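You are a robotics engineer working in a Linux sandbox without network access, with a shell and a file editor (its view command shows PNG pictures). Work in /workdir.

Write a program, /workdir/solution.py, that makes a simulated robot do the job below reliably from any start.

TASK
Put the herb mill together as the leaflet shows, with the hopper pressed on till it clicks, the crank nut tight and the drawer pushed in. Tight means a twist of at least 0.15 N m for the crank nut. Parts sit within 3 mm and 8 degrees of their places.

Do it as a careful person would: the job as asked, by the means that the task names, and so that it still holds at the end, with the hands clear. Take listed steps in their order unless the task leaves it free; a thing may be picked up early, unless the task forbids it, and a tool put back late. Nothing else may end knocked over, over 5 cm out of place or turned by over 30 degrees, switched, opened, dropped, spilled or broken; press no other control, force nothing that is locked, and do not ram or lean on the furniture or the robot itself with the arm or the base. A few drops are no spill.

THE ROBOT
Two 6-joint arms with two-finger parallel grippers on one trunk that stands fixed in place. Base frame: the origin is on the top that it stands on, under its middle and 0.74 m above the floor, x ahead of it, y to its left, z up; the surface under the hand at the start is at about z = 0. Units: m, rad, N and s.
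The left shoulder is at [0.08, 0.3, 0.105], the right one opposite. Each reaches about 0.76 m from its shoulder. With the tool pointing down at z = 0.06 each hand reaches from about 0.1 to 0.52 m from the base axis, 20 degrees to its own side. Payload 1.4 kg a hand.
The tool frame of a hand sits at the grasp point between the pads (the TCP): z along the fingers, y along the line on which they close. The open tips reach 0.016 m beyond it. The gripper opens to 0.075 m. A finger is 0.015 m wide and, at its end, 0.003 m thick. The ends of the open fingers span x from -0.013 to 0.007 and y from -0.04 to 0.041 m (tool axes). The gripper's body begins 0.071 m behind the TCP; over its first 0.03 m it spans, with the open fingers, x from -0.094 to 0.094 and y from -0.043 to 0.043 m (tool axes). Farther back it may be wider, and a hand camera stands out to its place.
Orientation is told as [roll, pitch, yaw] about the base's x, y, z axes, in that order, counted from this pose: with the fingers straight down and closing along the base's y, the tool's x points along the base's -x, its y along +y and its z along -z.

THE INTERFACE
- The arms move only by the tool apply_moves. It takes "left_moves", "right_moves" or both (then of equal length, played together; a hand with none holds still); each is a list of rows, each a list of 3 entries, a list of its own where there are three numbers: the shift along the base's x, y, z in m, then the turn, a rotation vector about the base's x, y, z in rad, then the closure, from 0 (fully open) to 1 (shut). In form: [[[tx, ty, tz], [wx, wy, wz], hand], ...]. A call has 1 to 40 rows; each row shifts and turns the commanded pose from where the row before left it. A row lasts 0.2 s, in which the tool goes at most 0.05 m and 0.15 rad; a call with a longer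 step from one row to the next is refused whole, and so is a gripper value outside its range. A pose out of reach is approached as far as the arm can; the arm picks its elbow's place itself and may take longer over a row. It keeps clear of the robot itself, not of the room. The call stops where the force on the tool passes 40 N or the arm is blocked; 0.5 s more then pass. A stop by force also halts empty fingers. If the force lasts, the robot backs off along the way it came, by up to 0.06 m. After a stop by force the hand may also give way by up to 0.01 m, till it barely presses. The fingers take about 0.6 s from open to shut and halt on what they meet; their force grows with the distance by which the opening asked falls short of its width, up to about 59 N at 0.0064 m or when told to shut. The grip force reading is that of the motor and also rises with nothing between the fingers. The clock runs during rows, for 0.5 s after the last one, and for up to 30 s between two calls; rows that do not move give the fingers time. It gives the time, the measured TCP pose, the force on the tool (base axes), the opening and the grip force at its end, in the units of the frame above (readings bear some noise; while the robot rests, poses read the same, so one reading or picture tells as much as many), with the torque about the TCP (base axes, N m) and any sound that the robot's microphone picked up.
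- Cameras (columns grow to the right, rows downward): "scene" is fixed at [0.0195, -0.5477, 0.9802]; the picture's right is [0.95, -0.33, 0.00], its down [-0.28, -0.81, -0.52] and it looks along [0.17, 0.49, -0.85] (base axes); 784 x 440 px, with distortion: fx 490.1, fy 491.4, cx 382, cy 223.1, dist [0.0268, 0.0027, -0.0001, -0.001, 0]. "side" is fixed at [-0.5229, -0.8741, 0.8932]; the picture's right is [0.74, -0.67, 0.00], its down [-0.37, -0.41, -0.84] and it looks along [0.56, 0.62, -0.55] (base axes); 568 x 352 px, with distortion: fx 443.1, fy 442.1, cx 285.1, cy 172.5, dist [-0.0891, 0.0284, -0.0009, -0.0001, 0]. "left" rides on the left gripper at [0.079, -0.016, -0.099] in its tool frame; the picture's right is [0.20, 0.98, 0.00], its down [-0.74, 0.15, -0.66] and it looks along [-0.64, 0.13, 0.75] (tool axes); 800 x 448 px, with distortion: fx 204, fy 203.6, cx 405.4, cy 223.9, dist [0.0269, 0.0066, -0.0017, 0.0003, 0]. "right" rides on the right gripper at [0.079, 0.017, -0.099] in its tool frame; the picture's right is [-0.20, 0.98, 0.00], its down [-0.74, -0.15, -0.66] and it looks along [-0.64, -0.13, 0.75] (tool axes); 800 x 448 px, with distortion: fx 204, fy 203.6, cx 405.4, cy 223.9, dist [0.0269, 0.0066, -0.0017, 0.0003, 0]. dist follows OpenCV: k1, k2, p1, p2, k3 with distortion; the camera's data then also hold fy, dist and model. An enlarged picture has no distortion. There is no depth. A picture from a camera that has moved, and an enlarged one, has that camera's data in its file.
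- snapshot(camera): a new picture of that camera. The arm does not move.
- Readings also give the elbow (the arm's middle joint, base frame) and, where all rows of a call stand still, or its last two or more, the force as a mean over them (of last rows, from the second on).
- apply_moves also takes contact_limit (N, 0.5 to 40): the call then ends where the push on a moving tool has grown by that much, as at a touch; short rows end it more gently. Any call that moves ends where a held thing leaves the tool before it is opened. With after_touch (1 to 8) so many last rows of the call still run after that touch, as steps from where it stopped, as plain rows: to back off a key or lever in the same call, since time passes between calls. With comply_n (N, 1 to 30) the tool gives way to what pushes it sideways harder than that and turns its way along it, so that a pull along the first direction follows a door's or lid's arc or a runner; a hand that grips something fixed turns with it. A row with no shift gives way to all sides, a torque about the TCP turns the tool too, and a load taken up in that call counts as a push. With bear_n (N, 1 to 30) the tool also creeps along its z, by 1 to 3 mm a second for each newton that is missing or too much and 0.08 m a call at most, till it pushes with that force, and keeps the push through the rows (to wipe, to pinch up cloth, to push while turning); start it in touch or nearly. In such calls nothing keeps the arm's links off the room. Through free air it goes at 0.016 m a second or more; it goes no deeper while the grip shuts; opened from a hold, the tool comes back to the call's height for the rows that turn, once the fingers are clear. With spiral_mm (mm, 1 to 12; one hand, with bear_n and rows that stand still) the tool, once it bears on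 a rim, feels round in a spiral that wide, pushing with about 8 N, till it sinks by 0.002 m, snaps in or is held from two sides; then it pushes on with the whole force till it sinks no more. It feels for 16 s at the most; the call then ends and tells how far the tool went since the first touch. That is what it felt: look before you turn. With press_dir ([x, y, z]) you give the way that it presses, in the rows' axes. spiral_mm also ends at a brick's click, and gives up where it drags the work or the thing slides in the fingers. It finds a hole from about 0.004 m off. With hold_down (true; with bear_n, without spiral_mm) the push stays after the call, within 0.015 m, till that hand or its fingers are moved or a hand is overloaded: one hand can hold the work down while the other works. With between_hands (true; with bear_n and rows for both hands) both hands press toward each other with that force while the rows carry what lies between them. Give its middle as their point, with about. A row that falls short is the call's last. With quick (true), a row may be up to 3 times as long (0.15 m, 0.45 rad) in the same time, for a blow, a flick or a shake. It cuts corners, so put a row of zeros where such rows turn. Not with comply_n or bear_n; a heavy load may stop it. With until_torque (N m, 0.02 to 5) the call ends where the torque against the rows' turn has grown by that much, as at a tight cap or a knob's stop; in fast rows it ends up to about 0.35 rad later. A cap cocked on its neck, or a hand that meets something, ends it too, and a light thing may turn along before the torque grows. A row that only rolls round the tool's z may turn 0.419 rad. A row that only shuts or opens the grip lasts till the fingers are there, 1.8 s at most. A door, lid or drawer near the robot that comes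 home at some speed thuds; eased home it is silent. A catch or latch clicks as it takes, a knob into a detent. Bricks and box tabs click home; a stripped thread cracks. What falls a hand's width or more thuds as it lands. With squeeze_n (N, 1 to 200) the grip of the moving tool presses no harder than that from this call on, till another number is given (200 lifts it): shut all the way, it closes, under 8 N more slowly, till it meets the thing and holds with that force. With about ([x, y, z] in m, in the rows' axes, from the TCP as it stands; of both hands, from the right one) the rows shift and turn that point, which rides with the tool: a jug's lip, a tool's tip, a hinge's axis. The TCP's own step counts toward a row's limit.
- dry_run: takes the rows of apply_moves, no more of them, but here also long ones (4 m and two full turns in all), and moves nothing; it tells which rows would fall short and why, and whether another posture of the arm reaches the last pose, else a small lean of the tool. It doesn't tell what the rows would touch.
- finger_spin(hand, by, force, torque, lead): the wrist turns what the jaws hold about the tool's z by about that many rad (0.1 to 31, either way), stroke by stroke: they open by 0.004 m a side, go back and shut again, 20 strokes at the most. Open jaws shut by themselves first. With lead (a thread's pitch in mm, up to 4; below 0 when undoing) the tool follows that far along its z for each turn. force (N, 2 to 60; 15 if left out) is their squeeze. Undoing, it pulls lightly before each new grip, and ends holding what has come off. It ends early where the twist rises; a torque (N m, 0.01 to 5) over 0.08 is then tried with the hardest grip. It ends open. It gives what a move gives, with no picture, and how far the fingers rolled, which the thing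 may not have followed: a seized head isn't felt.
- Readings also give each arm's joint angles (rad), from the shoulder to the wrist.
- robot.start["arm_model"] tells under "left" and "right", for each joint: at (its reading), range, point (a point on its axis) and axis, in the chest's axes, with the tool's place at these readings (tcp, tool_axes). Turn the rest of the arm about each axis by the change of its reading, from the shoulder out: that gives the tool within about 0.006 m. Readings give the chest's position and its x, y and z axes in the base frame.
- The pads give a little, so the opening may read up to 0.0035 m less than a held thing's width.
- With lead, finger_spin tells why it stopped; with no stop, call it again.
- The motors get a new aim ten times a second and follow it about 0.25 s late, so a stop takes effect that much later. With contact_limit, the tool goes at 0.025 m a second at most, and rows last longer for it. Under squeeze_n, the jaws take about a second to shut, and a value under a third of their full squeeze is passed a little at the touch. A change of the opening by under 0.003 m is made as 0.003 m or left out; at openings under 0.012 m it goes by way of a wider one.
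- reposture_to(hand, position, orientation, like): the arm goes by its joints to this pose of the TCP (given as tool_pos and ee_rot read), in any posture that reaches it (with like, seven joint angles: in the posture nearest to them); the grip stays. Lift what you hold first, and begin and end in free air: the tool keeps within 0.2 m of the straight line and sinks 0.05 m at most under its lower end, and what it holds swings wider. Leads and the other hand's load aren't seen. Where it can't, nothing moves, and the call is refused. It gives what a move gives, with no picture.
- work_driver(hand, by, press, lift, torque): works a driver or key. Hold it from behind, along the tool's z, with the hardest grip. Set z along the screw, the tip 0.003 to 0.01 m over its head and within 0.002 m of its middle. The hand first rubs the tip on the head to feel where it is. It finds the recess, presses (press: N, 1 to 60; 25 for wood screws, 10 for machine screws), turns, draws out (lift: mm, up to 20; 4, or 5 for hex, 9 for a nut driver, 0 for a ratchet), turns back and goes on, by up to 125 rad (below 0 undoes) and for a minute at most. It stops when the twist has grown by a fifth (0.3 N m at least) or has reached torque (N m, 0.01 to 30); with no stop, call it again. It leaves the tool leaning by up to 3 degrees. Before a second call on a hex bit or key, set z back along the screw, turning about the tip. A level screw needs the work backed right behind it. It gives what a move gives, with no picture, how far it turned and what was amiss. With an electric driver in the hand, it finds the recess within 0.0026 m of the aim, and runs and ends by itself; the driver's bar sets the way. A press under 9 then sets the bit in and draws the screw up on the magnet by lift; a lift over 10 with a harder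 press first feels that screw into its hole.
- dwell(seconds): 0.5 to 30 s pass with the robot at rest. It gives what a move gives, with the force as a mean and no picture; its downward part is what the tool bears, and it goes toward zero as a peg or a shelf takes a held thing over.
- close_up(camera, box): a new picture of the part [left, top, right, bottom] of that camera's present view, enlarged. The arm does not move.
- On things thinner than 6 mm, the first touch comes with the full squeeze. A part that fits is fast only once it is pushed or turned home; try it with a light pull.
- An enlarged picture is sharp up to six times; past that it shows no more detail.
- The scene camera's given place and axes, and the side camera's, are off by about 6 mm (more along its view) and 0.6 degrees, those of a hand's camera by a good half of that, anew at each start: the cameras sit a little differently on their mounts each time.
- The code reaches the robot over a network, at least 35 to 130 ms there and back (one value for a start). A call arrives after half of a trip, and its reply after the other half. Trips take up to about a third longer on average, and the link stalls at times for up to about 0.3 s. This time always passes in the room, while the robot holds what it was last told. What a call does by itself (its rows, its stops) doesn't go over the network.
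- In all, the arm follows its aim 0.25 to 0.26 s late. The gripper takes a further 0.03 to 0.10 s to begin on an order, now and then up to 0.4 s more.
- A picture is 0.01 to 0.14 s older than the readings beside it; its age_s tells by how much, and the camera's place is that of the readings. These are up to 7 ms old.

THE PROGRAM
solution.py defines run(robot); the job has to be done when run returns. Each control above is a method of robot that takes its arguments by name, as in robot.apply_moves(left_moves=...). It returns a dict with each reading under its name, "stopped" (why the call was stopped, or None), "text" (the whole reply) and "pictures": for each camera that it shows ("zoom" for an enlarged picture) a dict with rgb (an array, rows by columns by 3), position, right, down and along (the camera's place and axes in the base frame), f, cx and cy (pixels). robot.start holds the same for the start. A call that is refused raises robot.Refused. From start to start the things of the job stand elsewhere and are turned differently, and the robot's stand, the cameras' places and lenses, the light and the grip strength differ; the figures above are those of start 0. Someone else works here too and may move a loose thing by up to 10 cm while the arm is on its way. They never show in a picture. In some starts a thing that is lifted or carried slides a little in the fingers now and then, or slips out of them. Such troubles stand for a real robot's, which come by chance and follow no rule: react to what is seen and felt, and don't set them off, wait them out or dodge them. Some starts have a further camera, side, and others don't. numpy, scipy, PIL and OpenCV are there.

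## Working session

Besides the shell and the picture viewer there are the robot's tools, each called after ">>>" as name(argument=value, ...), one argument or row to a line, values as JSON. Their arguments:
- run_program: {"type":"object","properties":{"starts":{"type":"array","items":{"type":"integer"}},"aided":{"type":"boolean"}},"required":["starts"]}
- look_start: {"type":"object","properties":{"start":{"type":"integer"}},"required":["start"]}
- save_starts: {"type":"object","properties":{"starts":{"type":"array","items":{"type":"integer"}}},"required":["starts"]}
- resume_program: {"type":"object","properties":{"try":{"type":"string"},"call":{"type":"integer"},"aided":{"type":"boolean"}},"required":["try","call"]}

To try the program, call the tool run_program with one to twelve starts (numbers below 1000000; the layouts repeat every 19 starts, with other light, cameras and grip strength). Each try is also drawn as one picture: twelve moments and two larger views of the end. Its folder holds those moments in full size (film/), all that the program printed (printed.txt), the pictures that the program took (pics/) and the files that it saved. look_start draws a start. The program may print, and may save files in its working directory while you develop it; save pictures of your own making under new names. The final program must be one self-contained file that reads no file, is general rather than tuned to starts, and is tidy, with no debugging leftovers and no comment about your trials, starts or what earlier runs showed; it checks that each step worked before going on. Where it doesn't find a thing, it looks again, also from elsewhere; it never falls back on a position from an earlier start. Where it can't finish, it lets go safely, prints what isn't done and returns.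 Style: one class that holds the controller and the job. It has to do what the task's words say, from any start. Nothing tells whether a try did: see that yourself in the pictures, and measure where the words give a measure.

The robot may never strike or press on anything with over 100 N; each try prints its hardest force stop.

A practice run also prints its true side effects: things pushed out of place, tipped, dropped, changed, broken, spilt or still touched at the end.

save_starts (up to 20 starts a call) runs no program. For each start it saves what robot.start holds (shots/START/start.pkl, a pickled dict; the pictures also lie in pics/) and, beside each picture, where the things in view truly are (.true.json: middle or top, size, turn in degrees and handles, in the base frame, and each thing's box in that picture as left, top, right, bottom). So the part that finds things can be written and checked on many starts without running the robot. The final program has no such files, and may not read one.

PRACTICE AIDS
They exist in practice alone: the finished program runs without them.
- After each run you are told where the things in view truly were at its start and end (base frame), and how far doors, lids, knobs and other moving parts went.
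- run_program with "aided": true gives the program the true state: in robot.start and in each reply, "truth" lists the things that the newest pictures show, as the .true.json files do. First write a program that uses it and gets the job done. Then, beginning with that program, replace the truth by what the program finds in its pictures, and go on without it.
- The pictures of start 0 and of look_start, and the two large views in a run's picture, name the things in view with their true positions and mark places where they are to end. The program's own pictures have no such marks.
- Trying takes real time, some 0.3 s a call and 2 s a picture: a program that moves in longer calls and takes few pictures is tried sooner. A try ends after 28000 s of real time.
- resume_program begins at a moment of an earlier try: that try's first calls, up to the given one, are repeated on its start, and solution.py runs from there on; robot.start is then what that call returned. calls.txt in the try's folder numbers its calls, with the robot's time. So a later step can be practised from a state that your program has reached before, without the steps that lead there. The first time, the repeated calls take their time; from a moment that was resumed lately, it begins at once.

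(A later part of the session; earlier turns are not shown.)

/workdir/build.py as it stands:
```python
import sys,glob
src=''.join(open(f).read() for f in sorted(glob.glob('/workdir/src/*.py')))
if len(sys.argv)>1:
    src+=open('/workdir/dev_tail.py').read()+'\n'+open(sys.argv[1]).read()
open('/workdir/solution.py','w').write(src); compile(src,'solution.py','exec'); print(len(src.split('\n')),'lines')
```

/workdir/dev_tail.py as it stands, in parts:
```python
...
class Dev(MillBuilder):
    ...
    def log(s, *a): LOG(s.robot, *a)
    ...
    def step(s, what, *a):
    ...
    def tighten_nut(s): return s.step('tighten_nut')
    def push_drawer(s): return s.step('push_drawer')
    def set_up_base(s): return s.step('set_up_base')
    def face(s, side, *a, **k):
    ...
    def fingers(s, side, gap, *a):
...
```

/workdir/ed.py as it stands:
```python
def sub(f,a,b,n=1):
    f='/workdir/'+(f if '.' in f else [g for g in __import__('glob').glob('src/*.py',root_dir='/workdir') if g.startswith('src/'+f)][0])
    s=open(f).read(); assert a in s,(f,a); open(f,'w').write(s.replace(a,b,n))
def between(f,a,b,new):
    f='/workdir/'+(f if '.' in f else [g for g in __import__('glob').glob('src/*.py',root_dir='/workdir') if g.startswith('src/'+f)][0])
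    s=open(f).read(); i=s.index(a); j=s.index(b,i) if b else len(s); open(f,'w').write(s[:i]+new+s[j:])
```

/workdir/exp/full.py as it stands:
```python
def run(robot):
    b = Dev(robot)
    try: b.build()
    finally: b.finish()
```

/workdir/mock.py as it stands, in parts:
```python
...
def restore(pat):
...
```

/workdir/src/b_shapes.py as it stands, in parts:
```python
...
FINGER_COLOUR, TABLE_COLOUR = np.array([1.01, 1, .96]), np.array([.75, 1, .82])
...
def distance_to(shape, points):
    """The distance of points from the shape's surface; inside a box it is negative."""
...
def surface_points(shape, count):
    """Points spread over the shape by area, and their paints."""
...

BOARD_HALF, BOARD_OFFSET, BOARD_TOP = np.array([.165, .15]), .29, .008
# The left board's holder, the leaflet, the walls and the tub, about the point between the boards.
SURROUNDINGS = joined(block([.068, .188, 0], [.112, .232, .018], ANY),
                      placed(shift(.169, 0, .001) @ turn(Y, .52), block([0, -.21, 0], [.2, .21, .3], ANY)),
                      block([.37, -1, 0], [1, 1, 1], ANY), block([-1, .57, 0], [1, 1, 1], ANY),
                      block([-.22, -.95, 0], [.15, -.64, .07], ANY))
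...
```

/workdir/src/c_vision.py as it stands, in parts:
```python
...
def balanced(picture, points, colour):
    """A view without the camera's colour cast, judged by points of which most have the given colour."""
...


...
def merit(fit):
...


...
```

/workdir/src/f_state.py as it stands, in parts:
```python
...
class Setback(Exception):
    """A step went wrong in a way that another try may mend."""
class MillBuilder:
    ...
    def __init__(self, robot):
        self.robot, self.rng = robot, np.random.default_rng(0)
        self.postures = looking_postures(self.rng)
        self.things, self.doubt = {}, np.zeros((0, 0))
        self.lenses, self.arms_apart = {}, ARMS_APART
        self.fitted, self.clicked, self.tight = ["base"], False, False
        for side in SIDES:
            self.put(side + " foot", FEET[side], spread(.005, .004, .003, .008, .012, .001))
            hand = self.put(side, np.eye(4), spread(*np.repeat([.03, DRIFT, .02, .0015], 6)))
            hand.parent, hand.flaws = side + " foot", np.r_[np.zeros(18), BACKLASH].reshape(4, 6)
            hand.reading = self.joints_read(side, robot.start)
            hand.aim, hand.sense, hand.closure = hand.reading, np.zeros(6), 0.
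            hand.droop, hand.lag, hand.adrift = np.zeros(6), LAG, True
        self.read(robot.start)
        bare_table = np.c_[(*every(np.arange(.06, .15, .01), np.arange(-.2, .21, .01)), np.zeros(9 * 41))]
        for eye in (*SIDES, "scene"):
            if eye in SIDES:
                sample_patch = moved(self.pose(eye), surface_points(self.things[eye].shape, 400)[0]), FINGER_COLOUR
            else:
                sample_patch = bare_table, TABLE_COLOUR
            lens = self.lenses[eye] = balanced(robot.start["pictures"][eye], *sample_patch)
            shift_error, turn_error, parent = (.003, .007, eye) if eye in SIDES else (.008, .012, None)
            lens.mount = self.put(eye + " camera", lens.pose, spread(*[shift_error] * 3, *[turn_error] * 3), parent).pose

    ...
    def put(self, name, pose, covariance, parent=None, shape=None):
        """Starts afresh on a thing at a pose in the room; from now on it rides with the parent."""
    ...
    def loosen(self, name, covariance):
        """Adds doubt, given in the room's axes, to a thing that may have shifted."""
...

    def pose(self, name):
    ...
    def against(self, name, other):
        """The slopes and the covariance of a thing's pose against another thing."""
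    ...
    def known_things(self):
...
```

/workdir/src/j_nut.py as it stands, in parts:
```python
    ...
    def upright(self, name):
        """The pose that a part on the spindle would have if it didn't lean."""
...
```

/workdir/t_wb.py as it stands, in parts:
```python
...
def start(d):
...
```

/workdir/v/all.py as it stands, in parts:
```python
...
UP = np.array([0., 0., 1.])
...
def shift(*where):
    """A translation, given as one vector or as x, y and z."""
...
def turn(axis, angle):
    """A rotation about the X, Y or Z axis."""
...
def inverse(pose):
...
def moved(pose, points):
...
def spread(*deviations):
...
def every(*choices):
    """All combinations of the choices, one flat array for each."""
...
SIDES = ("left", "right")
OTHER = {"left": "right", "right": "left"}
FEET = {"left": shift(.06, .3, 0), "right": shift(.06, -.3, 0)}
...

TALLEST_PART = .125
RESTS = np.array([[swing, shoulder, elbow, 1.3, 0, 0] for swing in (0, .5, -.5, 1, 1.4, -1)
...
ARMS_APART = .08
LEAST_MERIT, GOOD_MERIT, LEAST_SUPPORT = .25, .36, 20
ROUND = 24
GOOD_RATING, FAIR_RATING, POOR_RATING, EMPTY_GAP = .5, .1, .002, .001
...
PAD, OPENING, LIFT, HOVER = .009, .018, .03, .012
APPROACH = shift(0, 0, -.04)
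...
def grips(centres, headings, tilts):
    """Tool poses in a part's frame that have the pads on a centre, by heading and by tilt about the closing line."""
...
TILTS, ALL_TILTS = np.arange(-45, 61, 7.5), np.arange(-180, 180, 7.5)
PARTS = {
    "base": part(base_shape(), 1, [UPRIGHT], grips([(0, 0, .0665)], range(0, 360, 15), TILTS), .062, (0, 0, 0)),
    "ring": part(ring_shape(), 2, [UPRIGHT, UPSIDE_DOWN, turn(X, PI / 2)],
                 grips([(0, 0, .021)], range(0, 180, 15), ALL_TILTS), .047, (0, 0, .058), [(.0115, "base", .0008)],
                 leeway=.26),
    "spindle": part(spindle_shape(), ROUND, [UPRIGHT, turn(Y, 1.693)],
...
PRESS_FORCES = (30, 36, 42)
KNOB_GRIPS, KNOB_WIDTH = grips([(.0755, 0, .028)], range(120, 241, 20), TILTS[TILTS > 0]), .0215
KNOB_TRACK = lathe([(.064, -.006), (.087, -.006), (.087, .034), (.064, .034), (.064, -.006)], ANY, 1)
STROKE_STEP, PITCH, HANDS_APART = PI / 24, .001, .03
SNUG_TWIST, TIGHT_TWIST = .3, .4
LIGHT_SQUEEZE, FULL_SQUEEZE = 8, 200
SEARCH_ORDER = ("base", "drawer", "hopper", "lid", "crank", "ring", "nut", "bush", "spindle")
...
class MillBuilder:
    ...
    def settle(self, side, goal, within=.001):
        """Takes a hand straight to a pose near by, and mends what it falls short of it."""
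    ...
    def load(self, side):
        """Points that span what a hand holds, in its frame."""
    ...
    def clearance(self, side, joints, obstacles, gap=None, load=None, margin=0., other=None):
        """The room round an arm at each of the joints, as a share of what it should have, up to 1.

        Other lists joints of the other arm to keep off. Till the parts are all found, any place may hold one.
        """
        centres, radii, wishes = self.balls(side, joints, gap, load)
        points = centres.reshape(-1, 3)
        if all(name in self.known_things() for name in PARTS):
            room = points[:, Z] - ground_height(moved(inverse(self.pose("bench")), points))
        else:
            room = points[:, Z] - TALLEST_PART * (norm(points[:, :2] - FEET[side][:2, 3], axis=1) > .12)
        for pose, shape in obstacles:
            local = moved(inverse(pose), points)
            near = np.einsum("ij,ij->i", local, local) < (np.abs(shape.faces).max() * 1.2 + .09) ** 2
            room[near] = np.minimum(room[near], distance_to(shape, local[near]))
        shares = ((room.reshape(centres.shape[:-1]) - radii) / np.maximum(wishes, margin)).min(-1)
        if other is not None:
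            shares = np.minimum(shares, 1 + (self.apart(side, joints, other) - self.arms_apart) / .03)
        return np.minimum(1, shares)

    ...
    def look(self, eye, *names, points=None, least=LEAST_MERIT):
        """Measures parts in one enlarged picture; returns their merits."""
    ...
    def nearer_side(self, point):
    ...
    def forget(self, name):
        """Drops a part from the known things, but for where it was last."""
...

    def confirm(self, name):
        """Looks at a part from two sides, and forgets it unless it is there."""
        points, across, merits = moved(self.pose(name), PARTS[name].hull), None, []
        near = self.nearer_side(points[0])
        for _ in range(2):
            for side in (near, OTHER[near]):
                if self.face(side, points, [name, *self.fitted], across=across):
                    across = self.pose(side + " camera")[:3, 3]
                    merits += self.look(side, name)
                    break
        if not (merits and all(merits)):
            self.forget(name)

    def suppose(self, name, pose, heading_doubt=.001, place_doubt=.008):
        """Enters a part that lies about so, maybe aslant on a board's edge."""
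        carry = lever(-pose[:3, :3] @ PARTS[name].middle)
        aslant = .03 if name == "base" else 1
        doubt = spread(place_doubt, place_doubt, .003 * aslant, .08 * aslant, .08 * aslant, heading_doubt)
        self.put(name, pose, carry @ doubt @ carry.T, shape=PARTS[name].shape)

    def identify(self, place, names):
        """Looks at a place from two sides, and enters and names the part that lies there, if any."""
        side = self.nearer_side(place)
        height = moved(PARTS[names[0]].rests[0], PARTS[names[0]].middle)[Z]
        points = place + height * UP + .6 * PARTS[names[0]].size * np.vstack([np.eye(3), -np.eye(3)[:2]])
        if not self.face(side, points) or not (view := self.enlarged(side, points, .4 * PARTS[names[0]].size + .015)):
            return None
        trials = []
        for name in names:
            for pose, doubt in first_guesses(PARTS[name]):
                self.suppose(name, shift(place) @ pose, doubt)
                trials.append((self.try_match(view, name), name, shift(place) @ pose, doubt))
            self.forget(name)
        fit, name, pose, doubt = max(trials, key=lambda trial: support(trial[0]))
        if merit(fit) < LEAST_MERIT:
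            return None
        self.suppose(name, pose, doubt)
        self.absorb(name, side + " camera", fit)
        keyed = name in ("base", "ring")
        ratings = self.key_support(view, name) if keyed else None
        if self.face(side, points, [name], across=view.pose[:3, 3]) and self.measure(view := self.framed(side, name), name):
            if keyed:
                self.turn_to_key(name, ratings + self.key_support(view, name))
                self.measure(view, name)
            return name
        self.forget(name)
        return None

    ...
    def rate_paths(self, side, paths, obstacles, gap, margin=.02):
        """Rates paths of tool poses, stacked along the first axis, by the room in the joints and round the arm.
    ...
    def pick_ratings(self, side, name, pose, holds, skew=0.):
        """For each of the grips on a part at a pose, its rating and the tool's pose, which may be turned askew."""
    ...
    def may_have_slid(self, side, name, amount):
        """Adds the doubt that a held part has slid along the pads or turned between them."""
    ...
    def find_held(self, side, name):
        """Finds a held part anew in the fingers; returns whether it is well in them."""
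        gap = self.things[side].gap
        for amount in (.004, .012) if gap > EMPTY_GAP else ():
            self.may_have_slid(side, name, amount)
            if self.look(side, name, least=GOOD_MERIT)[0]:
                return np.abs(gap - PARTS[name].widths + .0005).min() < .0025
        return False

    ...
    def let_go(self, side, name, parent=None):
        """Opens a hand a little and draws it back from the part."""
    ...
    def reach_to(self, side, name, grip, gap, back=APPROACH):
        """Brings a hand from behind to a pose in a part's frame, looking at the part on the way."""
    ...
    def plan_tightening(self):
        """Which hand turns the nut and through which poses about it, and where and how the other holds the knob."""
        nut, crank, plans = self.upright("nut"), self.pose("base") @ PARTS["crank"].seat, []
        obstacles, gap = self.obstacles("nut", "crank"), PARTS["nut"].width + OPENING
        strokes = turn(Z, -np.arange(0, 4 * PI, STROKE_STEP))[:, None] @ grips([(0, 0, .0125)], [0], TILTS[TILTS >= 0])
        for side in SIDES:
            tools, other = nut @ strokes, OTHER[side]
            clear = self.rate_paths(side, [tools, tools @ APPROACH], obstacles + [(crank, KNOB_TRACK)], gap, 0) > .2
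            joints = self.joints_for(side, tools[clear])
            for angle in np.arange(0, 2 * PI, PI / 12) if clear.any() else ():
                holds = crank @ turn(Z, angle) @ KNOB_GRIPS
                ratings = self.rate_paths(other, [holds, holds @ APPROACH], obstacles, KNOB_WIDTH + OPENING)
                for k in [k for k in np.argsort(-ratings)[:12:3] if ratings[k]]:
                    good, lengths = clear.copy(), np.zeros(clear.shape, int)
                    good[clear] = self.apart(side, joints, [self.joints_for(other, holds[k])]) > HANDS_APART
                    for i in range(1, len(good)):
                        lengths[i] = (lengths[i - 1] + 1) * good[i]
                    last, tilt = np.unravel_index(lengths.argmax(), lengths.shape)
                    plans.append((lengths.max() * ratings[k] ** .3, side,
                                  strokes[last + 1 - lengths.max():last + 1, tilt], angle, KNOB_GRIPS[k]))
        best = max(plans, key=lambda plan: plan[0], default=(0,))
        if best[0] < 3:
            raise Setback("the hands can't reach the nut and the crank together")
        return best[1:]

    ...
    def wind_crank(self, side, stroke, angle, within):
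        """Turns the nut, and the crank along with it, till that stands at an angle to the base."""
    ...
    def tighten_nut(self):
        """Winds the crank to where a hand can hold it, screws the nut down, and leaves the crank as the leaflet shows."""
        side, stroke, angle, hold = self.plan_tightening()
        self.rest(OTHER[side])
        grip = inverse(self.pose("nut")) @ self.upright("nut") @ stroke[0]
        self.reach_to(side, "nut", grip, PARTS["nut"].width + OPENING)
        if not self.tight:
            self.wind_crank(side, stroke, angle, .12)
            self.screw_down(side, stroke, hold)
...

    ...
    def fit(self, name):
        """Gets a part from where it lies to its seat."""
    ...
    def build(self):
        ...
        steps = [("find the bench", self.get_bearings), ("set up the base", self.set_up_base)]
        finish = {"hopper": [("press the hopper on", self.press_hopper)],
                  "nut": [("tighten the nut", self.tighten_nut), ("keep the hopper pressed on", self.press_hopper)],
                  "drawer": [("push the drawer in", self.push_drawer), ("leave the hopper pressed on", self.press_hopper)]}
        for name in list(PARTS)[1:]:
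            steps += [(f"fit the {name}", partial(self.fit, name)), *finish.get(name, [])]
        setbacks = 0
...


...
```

```bash
cd /workdir && cat > t_tmp.py <<'E'
from ed import *
between('f','        bare_table = ','            shift_error','''        for eye in (*SIDES, "scene"):
            picture = robot.start["pictures"][eye]
            if eye in SIDES:
                lens = balanced(picture, moved(self.pose(eye), surface_points(self.things[eye].shape, 400)[0]), FINGER_COLOUR)
            else:
                lens = balanced(picture, BARE_TABLE, TABLE_COLOUR)
            self.lenses[eye] = lens
''')
sub('b','''BOARD_HALF, BOARD_OFFSET''','''BARE_TABLE = np.transpose(every(np.arange(.06, .15, .01), np.arange(-.2, .21, .01), [0]))
BOARD_HALF, BOARD_OFFSET''')
sub('h','''        if merit(fit) < LEAST_MERIT:
            return None
        self.suppose(name, pose, doubt)
''','''        if merit(fit) < LEAST_MERIT:
            return None
        if distance_to(SURROUNDINGS, moved(inverse(self.pose("bench")) @ fit.pose, PARTS[name].hull)).min() < -.012:
            return None
        self.suppose(name, pose, doubt)
''')
sub('i','''        for amount in (.004, .012) if gap > EMPTY_GAP else ():
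            self.may_have_slid(side, name, amount)
            if self.look(side, name, least=GOOD_MERIT)[0]:''','''        for amount, least in ((.004, FAIR_MERIT), (.012, GOOD_MERIT)) if gap > EMPTY_GAP else ():
            self.may_have_slid(side, name, amount)
            if self.look(side, name, least=least)[0]:''')
sub('e','LEAST_MERIT, GOOD_MERIT, LEAST_SUPPORT = .25, .36, 20','LEAST_MERIT, FAIR_MERIT, GOOD_MERIT, LEAST_SUPPORT = .25, .3, .36, 20')
sub('e','''KNOB_GRIPS, KNOB_WIDTH = grips([(.0755, 0, .028)], range(120, 241, 20), TILTS[TILTS > 0]), .0215
''','''KNOB_GRIPS = grips([(.0755, 0, .025)], range(120, 241, 20), TILTS[TILTS > 0]) @ shift(.003 * UP)
KNOB_WIDTH, CRANK_PLAY = .0215, .12
''')
sub('e','SNUG_TWIST, TIGHT_TWIST = .3, .4\nLIGHT_SQUEEZE, FULL_SQUEEZE = 8, 200','TIGHT_TWIST, LIGHT_SQUEEZE, FULL_SQUEEZE = .3, 8, 200')
sub('j','SNUG_TWIST','TIGHT_TWIST')
sub('j','''                holds = crank @ turn(Z, angle) @ KNOB_GRIPS
                ratings = self.rate_paths(other, [holds, holds @ APPROACH], obstacles, KNOB_WIDTH + OPENING)
''','''                holds, *beside = (crank @ turn(Z, angle + off) @ KNOB_GRIPS for off in (0, -CRANK_PLAY, CRANK_PLAY))
                ratings = self.rate_paths(other, [holds, *(beside @ APPROACH)], obstacles, KNOB_WIDTH + OPENING)
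''')
sub('j','self.wind_crank(side, stroke, angle, .12)','self.wind_crank(side, stroke, angle, CRANK_PLAY)')
E
python3 t_tmp.py; grep -n "BARE_TABLE" src/*.py | cut -c1-60; cat > t_tmp.py <<'E'
from mock import *
import time
for f in sorted({f.split('/ck_')[0] for f in glob.glob('runs/04[57]_start*/ck_tighten_nut*')}):
    b=restore(f[5:]+'/ck_tighten_nut*'); t=time.time()
    try:
        side,stroke,angle,hold=b.plan_tightening()
        print(f[-7:],side,len(stroke),'tilt %.0f'%np.degrees(np.arccos(-stroke[0][2,2])),'angle %.0f'%np.degrees(angle),'hold tilt %.0f'%np.degrees(np.arccos(-hold[2,2])),'%.1fs'%(time.time()-t))
    except Setback as e: print(f,e)
E
python3 t_tmp.py
```

```text
src/b_shapes.py:259:BARE_TABLE = np.transpose(every(np.arang
src/f_state.py:30:                lens = balanced(picture, B
start57 right 17 tilt 60 angle 90 hold tilt 60 1.0s
start61 left 16 tilt 60 angle 330 hold tilt 53 0.9s
start62 left 17 tilt 60 angle 240 hold tilt 53 1.0s
start63 right 15 tilt 60 angle 150 hold tilt 53 0.8s
start64 left 16 tilt 53 angle 255 hold tilt 60 0.9s
start66 left 15 tilt 30 angle 135 hold tilt 60 0.6s
start69 right 15 tilt 60 angle 60 hold tilt 45 0.8s
start70 left 10 tilt 30 angle 345 hold tilt 60 0.5s
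start77 right 16 tilt 60 angle 150 hold tilt 60 0.6s
start78 right 16 tilt 60 angle 15 hold tilt 60 0.7s
start79 left 10 tilt 60 angle 285 hold tilt 53 0.5s
start84 right 17 tilt 60 angle 270 hold tilt 60 0.7s
start86 left 14 tilt 60 angle 105 hold tilt 38 0.7s
start87 left 16 tilt 60 angle 60 hold tilt 60 0.6s
start90 left 15 tilt 60 angle 270 hold tilt 53 0.7s
start91 right 17 tilt 60 angle 255 hold tilt 60 0.8s
start93 left 15 tilt 60 angle 300 hold tilt 60 0.6s
```

```bash
cd /workdir && cat > t_tmp.py <<'E'
from mock import *
import re
for f in sorted({f.split('/ck_')[0] for f in glob.glob('runs/04[57]_start*/ck_fitdrawer*')}):
    b=restore(f[5:]+'/ck_fitdrawer*'); B=b.pose('base')
    off=lambda n,z:((moved(b.pose(n),(0,0,z))-moved(B,PARTS[n].seat[:3,3]+[0,0,z]))*1000).round(1)
    print(f[-7:],'nut',off('nut',.007),'crank',off('crank',.006),'lid',off('lid',.01),'sd',(np.sqrt(np.diag(b.against('nut','base')[1]))[:3]*1000).round(1))
E
python3 t_tmp.py; python3 -c "
import json;d=json.load(open('/workdir/start0/pics/000_scene.json'));print(list(d))"; ls shots/0 shots/0/pics; python3 -c "
import json;d=json.load(open('/workdir/shots/0/pics/000_scene.true.json'));print(json.dumps(d)[:900])"
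```

```text
start57 nut [0.4 0.6 0.2] crank [ 0.5  0.6 -1. ] lid [-1.   0.9  0.8] sd [1. 1. 1.]
start61 nut [ 0.5  0.5 -0.2] crank [ 1.  -0.7 -1.1] lid [-1.   0.6  0.6] sd [1. 1. 1.]
start62 nut [-0.6 -0.6  0. ] crank [-1.1  0.2 -0.5] lid [-1.1  0.8  0.5] sd [1. 1. 1.]
start63 nut [-0.9 -0.2  0.8] crank [ 1.  -1.4 -0.3] lid [-0.5  0.7  0.3] sd [1. 1. 1.]
start64 nut [-0.2  1.2  0.6] crank [-0.9  1.  -0.4] lid [-0.4  1.6  0.4] sd [1. 1. 1.]
start66 nut [1.5 0.6 0.5] crank [-3.1 -0.5  0.1] lid [-0.9 -1.1 -0. ] sd [1. 1. 1.]
start69 nut [-1.8  2.7 -0.1] crank [-0.7 -0.5  0.3] lid [-2.3 -2.7  2.8] sd [1. 1. 1.]
start70 nut [ 2.7  0.4 -1. ] crank [-0.3  0.2  0.4] lid [-0.9 -1.4  0.4] sd [1. 1. 1.]
start77 nut [ 0.6  2.2 -0.7] crank [-0.  -0.9 -0.7] lid [-0.9 -0.1  0.8] sd [1. 1. 1.]
start78 nut [ 0.5  0.  -0.8] crank [ 0.  -0.  -1.2] lid [-0.8  0.1  0.4] sd [1. 1. 1.]
start79 nut [ 0.1  0.6 -0.1] crank [-0.5 -1.1 -0. ] lid [-1.8 -1.1  0.5] sd [1. 1. 1.]
start84 nut [1.8 0.2 0.6] crank [-0.7  0.1 -0. ] lid [-1.2  0.   1.1] sd [1. 1. 1.]
start86 nut [ 0.3 -0.3  0.9] crank [-0.   0.1 -0.1] lid [-0.3  1.2  0.7] sd [1. 1. 1.]
start87 nut [ 0.3  0.9 -0.1] crank [-0.7 -0.5 -1.2] lid [-0.5 -0.4  1. ] sd [1. 1. 1.]
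start90 nut [-0.5 -0.2  0.4] crank [-0.2  0.1 -0.6] lid [-0.9 -0.2  0.8] sd [1. 1. 1.]
start91 nut [-1.6  0.8  1.2] crank [-0.3 -0.9  0.3] lid [-0.8 -1.2  0.5] sd [1. 1. 1.]
start93 nut [3.5 1.7 1.1] crank [ 0.6  0.8 -0.2] lid [-0.3 -0.1  0.1] sd [1. 1. 1.]
['position', 'right', 'down', 'along', 'f', 'cx', 'cy', 'fy', 'dist', 'model', 'age_s']
shots/0:
pics
start.pkl

shots/0/pics:
000_left.json
000_left.png
000_left.true.json
000_right.json
000_right.png
000_right.true.json
000_scene.json
000_scene.png
000_scene.true.json
000_side.json
000_side.png
000_side.true.json
{"time_s": 0.0, "things": [{"name": "mill base", "centre": [0.356, -0.025, 0.035], "size": [0.15, 0.15, 0.07], "yaw": -60.0, "tilt": 0, "foot_top_z": [0.0, 0.07], "box": [401, 179, 491, 243]}, {"name": "ring burr", "centre": [0.2, 0.041, 0.012], "size": [0.06, 0.047, 0.024], "yaw": -126.0, "tilt": 0, "foot_top_z": [0.0, 0.024], "box": [362, 202, 384, 227]}, {"name": "burr spindle", "centre": [0.13, 0.167, 0.056], "size": [0.031, 0.031, 0.113], "yaw": 5.0, "tilt": 0, "foot_top_z": [0.0, 0.113], "box": [323, 152, 336, 186]}, {"name": "bearing bush", "centre": [0.327, -0.212, 0.018], "size": [0.023, 0.023, 0.019], "yaw": -63.0, "tilt": 0, "foot_top_z": [0.008, 0.027]}, {"name": "hopper lid", "centre": [0.378, -0.376, 0.019], "size": [0.09, 0.09, 0.021], "yaw": 75.0, "tilt": 0, "foot_top_z": [0.008, 0.029], "box": [503, 337, 551, 384]}, {"name": "mill crank", "centre": [0.145, -0.132, 0.017]
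```

```bash
cd /workdir && grep -n "def hopper_shape" -A8 src/b_shapes.py | cut -c1-170; cat > t_tmp.py <<'E'
from ed import *
between('h','    def confirm(self, name):','    def suppose(','''    def survey(self, *names):
        """Looks at parts from two sides; returns whether they showed each time."""
        points, across, merits = np.vstack([moved(self.pose(name), PARTS[name].hull) for name in names]), None, []
        near = self.nearer_side(points[0])
        for _ in range(2):
            for side in (near, OTHER[near]):
                if self.face(side, points, [*names, *self.fitted], across=across):
                    across = self.pose(side + " camera")[:3, 3]
                    merits += self.look(side, *names)
                    break
        return bool(merits) and all(merits)

    def confirm(self, name):
        if not self.survey(name):
            self.forget(name)

''')
open('src/j_nut.py','a').write('''
    def set_upright(self):
        """Where the spindle leans in its bearings, so that the nut stands off the hopper's middle, rights it by the nut."""
        nut = PARTS["nut"]
        for limit in LEANS:
            self.loosen("nut", spread(.002, .002, .0005, .02, .02, .0001))
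            if not self.survey("hopper", "nut"):
                raise Setback("the mill isn't where it was")
            off = (self.pose("nut")[:3, 3] - moved(self.pose("hopper"), RIM_HEIGHT * UP)) * [1, 1, 0]
            if norm(off) < limit:
                return
            picks = {side: self.pick_ratings(side, "nut", self.upright("nut"), nut.grips) for side in SIDES}
            side = max(SIDES, key=lambda side: picks[side][0].max())
            ratings, tools = picks[side]
            if not ratings.any():
                raise Setback("no hand can reach the nut")
            self.reach_to(side, "nut", inverse(self.pose("nut")) @ tools[ratings.argmax()], nut.width + OPENING)
            goal = shift(-off) @ self.pose("nut") @ inverse(self.upright("nut")) @ tools[ratings.argmax()]
            self.fingers(side, 0, LIGHT_SQUEEZE)
            self.put("nut", self.pose("nut"), spread(*[.001] * 3, *[.01] * 3), side)
            self.settle(side, shift(-off) @ self.pose(side))
            self.let_go(side, "nut", "base")
        raise Setback("the spindle leans")
''')
sub('j','''            goal = shift(-off) @ self.pose("nut") @ inverse(self.upright("nut")) @ tools[ratings.argmax()]
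            self.fingers(side, 0, LIGHT_SQUEEZE)
            self.put("nut", self.pose("nut"), spread(*[.001] * 3, *[.01] * 3), side)
            self.settle(side, shift(-off) @ self.pose(side))
            self.let_go(side, "nut", "base")
''','''            self.fingers(side, 0, LIGHT_SQUEEZE)
            self.settle(side, shift(-off) @ self.pose(side))
            self.things["nut"].pose = inverse(self.pose("base")) @ shift(-off) @ self.pose("nut")
            self.let_go(side, "nut", "base")
''')
sub('e','TIGHT_TWIST, LIGHT_SQUEEZE, FULL_SQUEEZE = .3, 8, 200','TIGHT_TWIST, LIGHT_SQUEEZE, FULL_SQUEEZE = .25, 8, 200\nRIM_HEIGHT, LEANS = .06, (.0016, .0018, .002, .0025)')
sub('e','TALLEST_PART = .125','TALLEST_PART, MILL_HEIGHT = .125, .175')
sub('g','''            room = points[:, Z] - TALLEST_PART * (norm(points[:, :2] - FEET[side][:2, 3], axis=1) > .12)
''','''            tallest = MILL_HEIGHT if "spindle" in self.fitted and "base" not in known else TALLEST_PART
            room = points[:, Z] - tallest * (norm(points[:, :2] - FEET[side][:2, 3], axis=1) > .12)
''')
sub('g','''        points = centres.reshape(-1, 3)
        if all(name in self.known_things() for name in PARTS):''','''        points, known = centres.reshape(-1, 3), self.known_things()
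        if all(name in known for name in PARTS):''')
between('k','        finish = {','        for name in list(PARTS)[1:]:','''        keep_pressed = ("keep the hopper pressed on", self.press_hopper)
        finish = {"hopper": [("press the hopper on", self.press_hopper)],
                  "nut": [("tighten the nut", self.tighten_nut), keep_pressed],
                  "drawer": [("push the drawer in", self.push_drawer), ("set the spindle upright", self.set_upright), keep_pressed]}
''')
sub('dev_tail.py',"    def push_drawer(s):","""    def set_upright(s): return s.step('set_upright')
    def survey(s, *names):
        r = super().survey(*names)
        if len(names) > 1: s.log('LEAN', r, (s.pose('nut')[:3, 3] - moved(s.pose('hopper'), RIM_HEIGHT * UP)) * 1000, 'base', (s.pose('nut') - s.pose('base'))[:2, 3] * 1000, 'sd', np.sqrt(np.diag(s.against('nut', 'hopper')[1]))[:3] * 1000)
        return r
    def push_drawer(s):""")
E
python3 t_tmp.py && python3 build.py exp/full.py && cat > t_tmp.py <<'E'
from mock import *
for f in sorted({f.split('/ck_')[0] for f in glob.glob('runs/04[57]_start*/ck_push_drawer*')}):
    b=restore(f[5:]+'/ck_push_drawer*'); nut=PARTS['nut']
    picks = {side: b.pick_ratings(side, "nut", b.upright("nut"), nut.grips) for side in SIDES}
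    side = max(SIDES, key=lambda side: picks[side][0].max()); r,t=picks[side]
    print(f[-2:],side,'%.2f'%r.max(),r.argmax()//len(ALL_TILTS),ALL_TILTS[r.argmax()%len(ALL_TILTS)],end=' | ')
E
python3 t_tmp.py
```

```text
213:def hopper_shape():
214-    wall = [(.0315, 0), (.0335, 0), (.0335, .026), (.045, .0512), (.045, .06), (.0416, .06), (.0416, .0512),
215-            (.0285, .022), (.0315, .015), (.0315, 0)]
216-    hub = [(.0132, HUB_HEIGHT), (.0132, .0467), (.009, .0467), (.009, HUB_HEIGHT)]
217-    return joined(lathe(wall, RED, .002, (2, 3, 6, 7, 8, 9)), lathe(hub, RED, .0012, (0, 3)))
218-
219-
220-def bush_shape():
221-    wall = [(.0062, 0), (.0083, 0), (.0083, .0075), (.0115, .0075), (.0115, .0187), (.0062, .0187), (.0062, 0)]
2347 lines
57 left 0.95 1 30.0 | 61 left 0.95 1 30.0 | 62 right 0.97 1 22.5 | 63 right 0.95 0 30.0 | 64 left 0.95 1 30.0 | 66 left 0.97 0 22.5 | 69 left 0.97 1 22.5 | 70 left 0.97 1 22.5 | 77 right 0.97 0 22.5 | 78 left 0.97 1 22.5 | 79 left 0.97 0 22.5 | 84 left 0.97 1 22.5 | 86 right 0.97 0 22.5 | 87 right 0.95 0 30.0 | 90 left 0.97 1 22.5 | 91 left 0.97 1 22.5 | 93 left 0.97 1 22.5 | 
```

```bash
cd /workdir && cat > t_tmp.py <<'E'
from ed import *
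sub('j','grips([(0, 0, .0125)], [0], TILTS[TILTS >= 0])','NUT_GRIPS')
sub('j','self.upright("nut"), nut.grips)','self.upright("nut"), NUT_GRIPS)')
sub('e','KNOB_GRIPS = ','NUT_GRIPS = grips([(0, 0, .0125)], [0], TILTS[TILTS >= 0])\nKNOB_GRIPS = ')
E
python3 t_tmp.py && python3 build.py exp/full.py; rm -rf runs/0[0-3]*/pics runs/04[0-4]*/pics
```

```text
2348 lines
```

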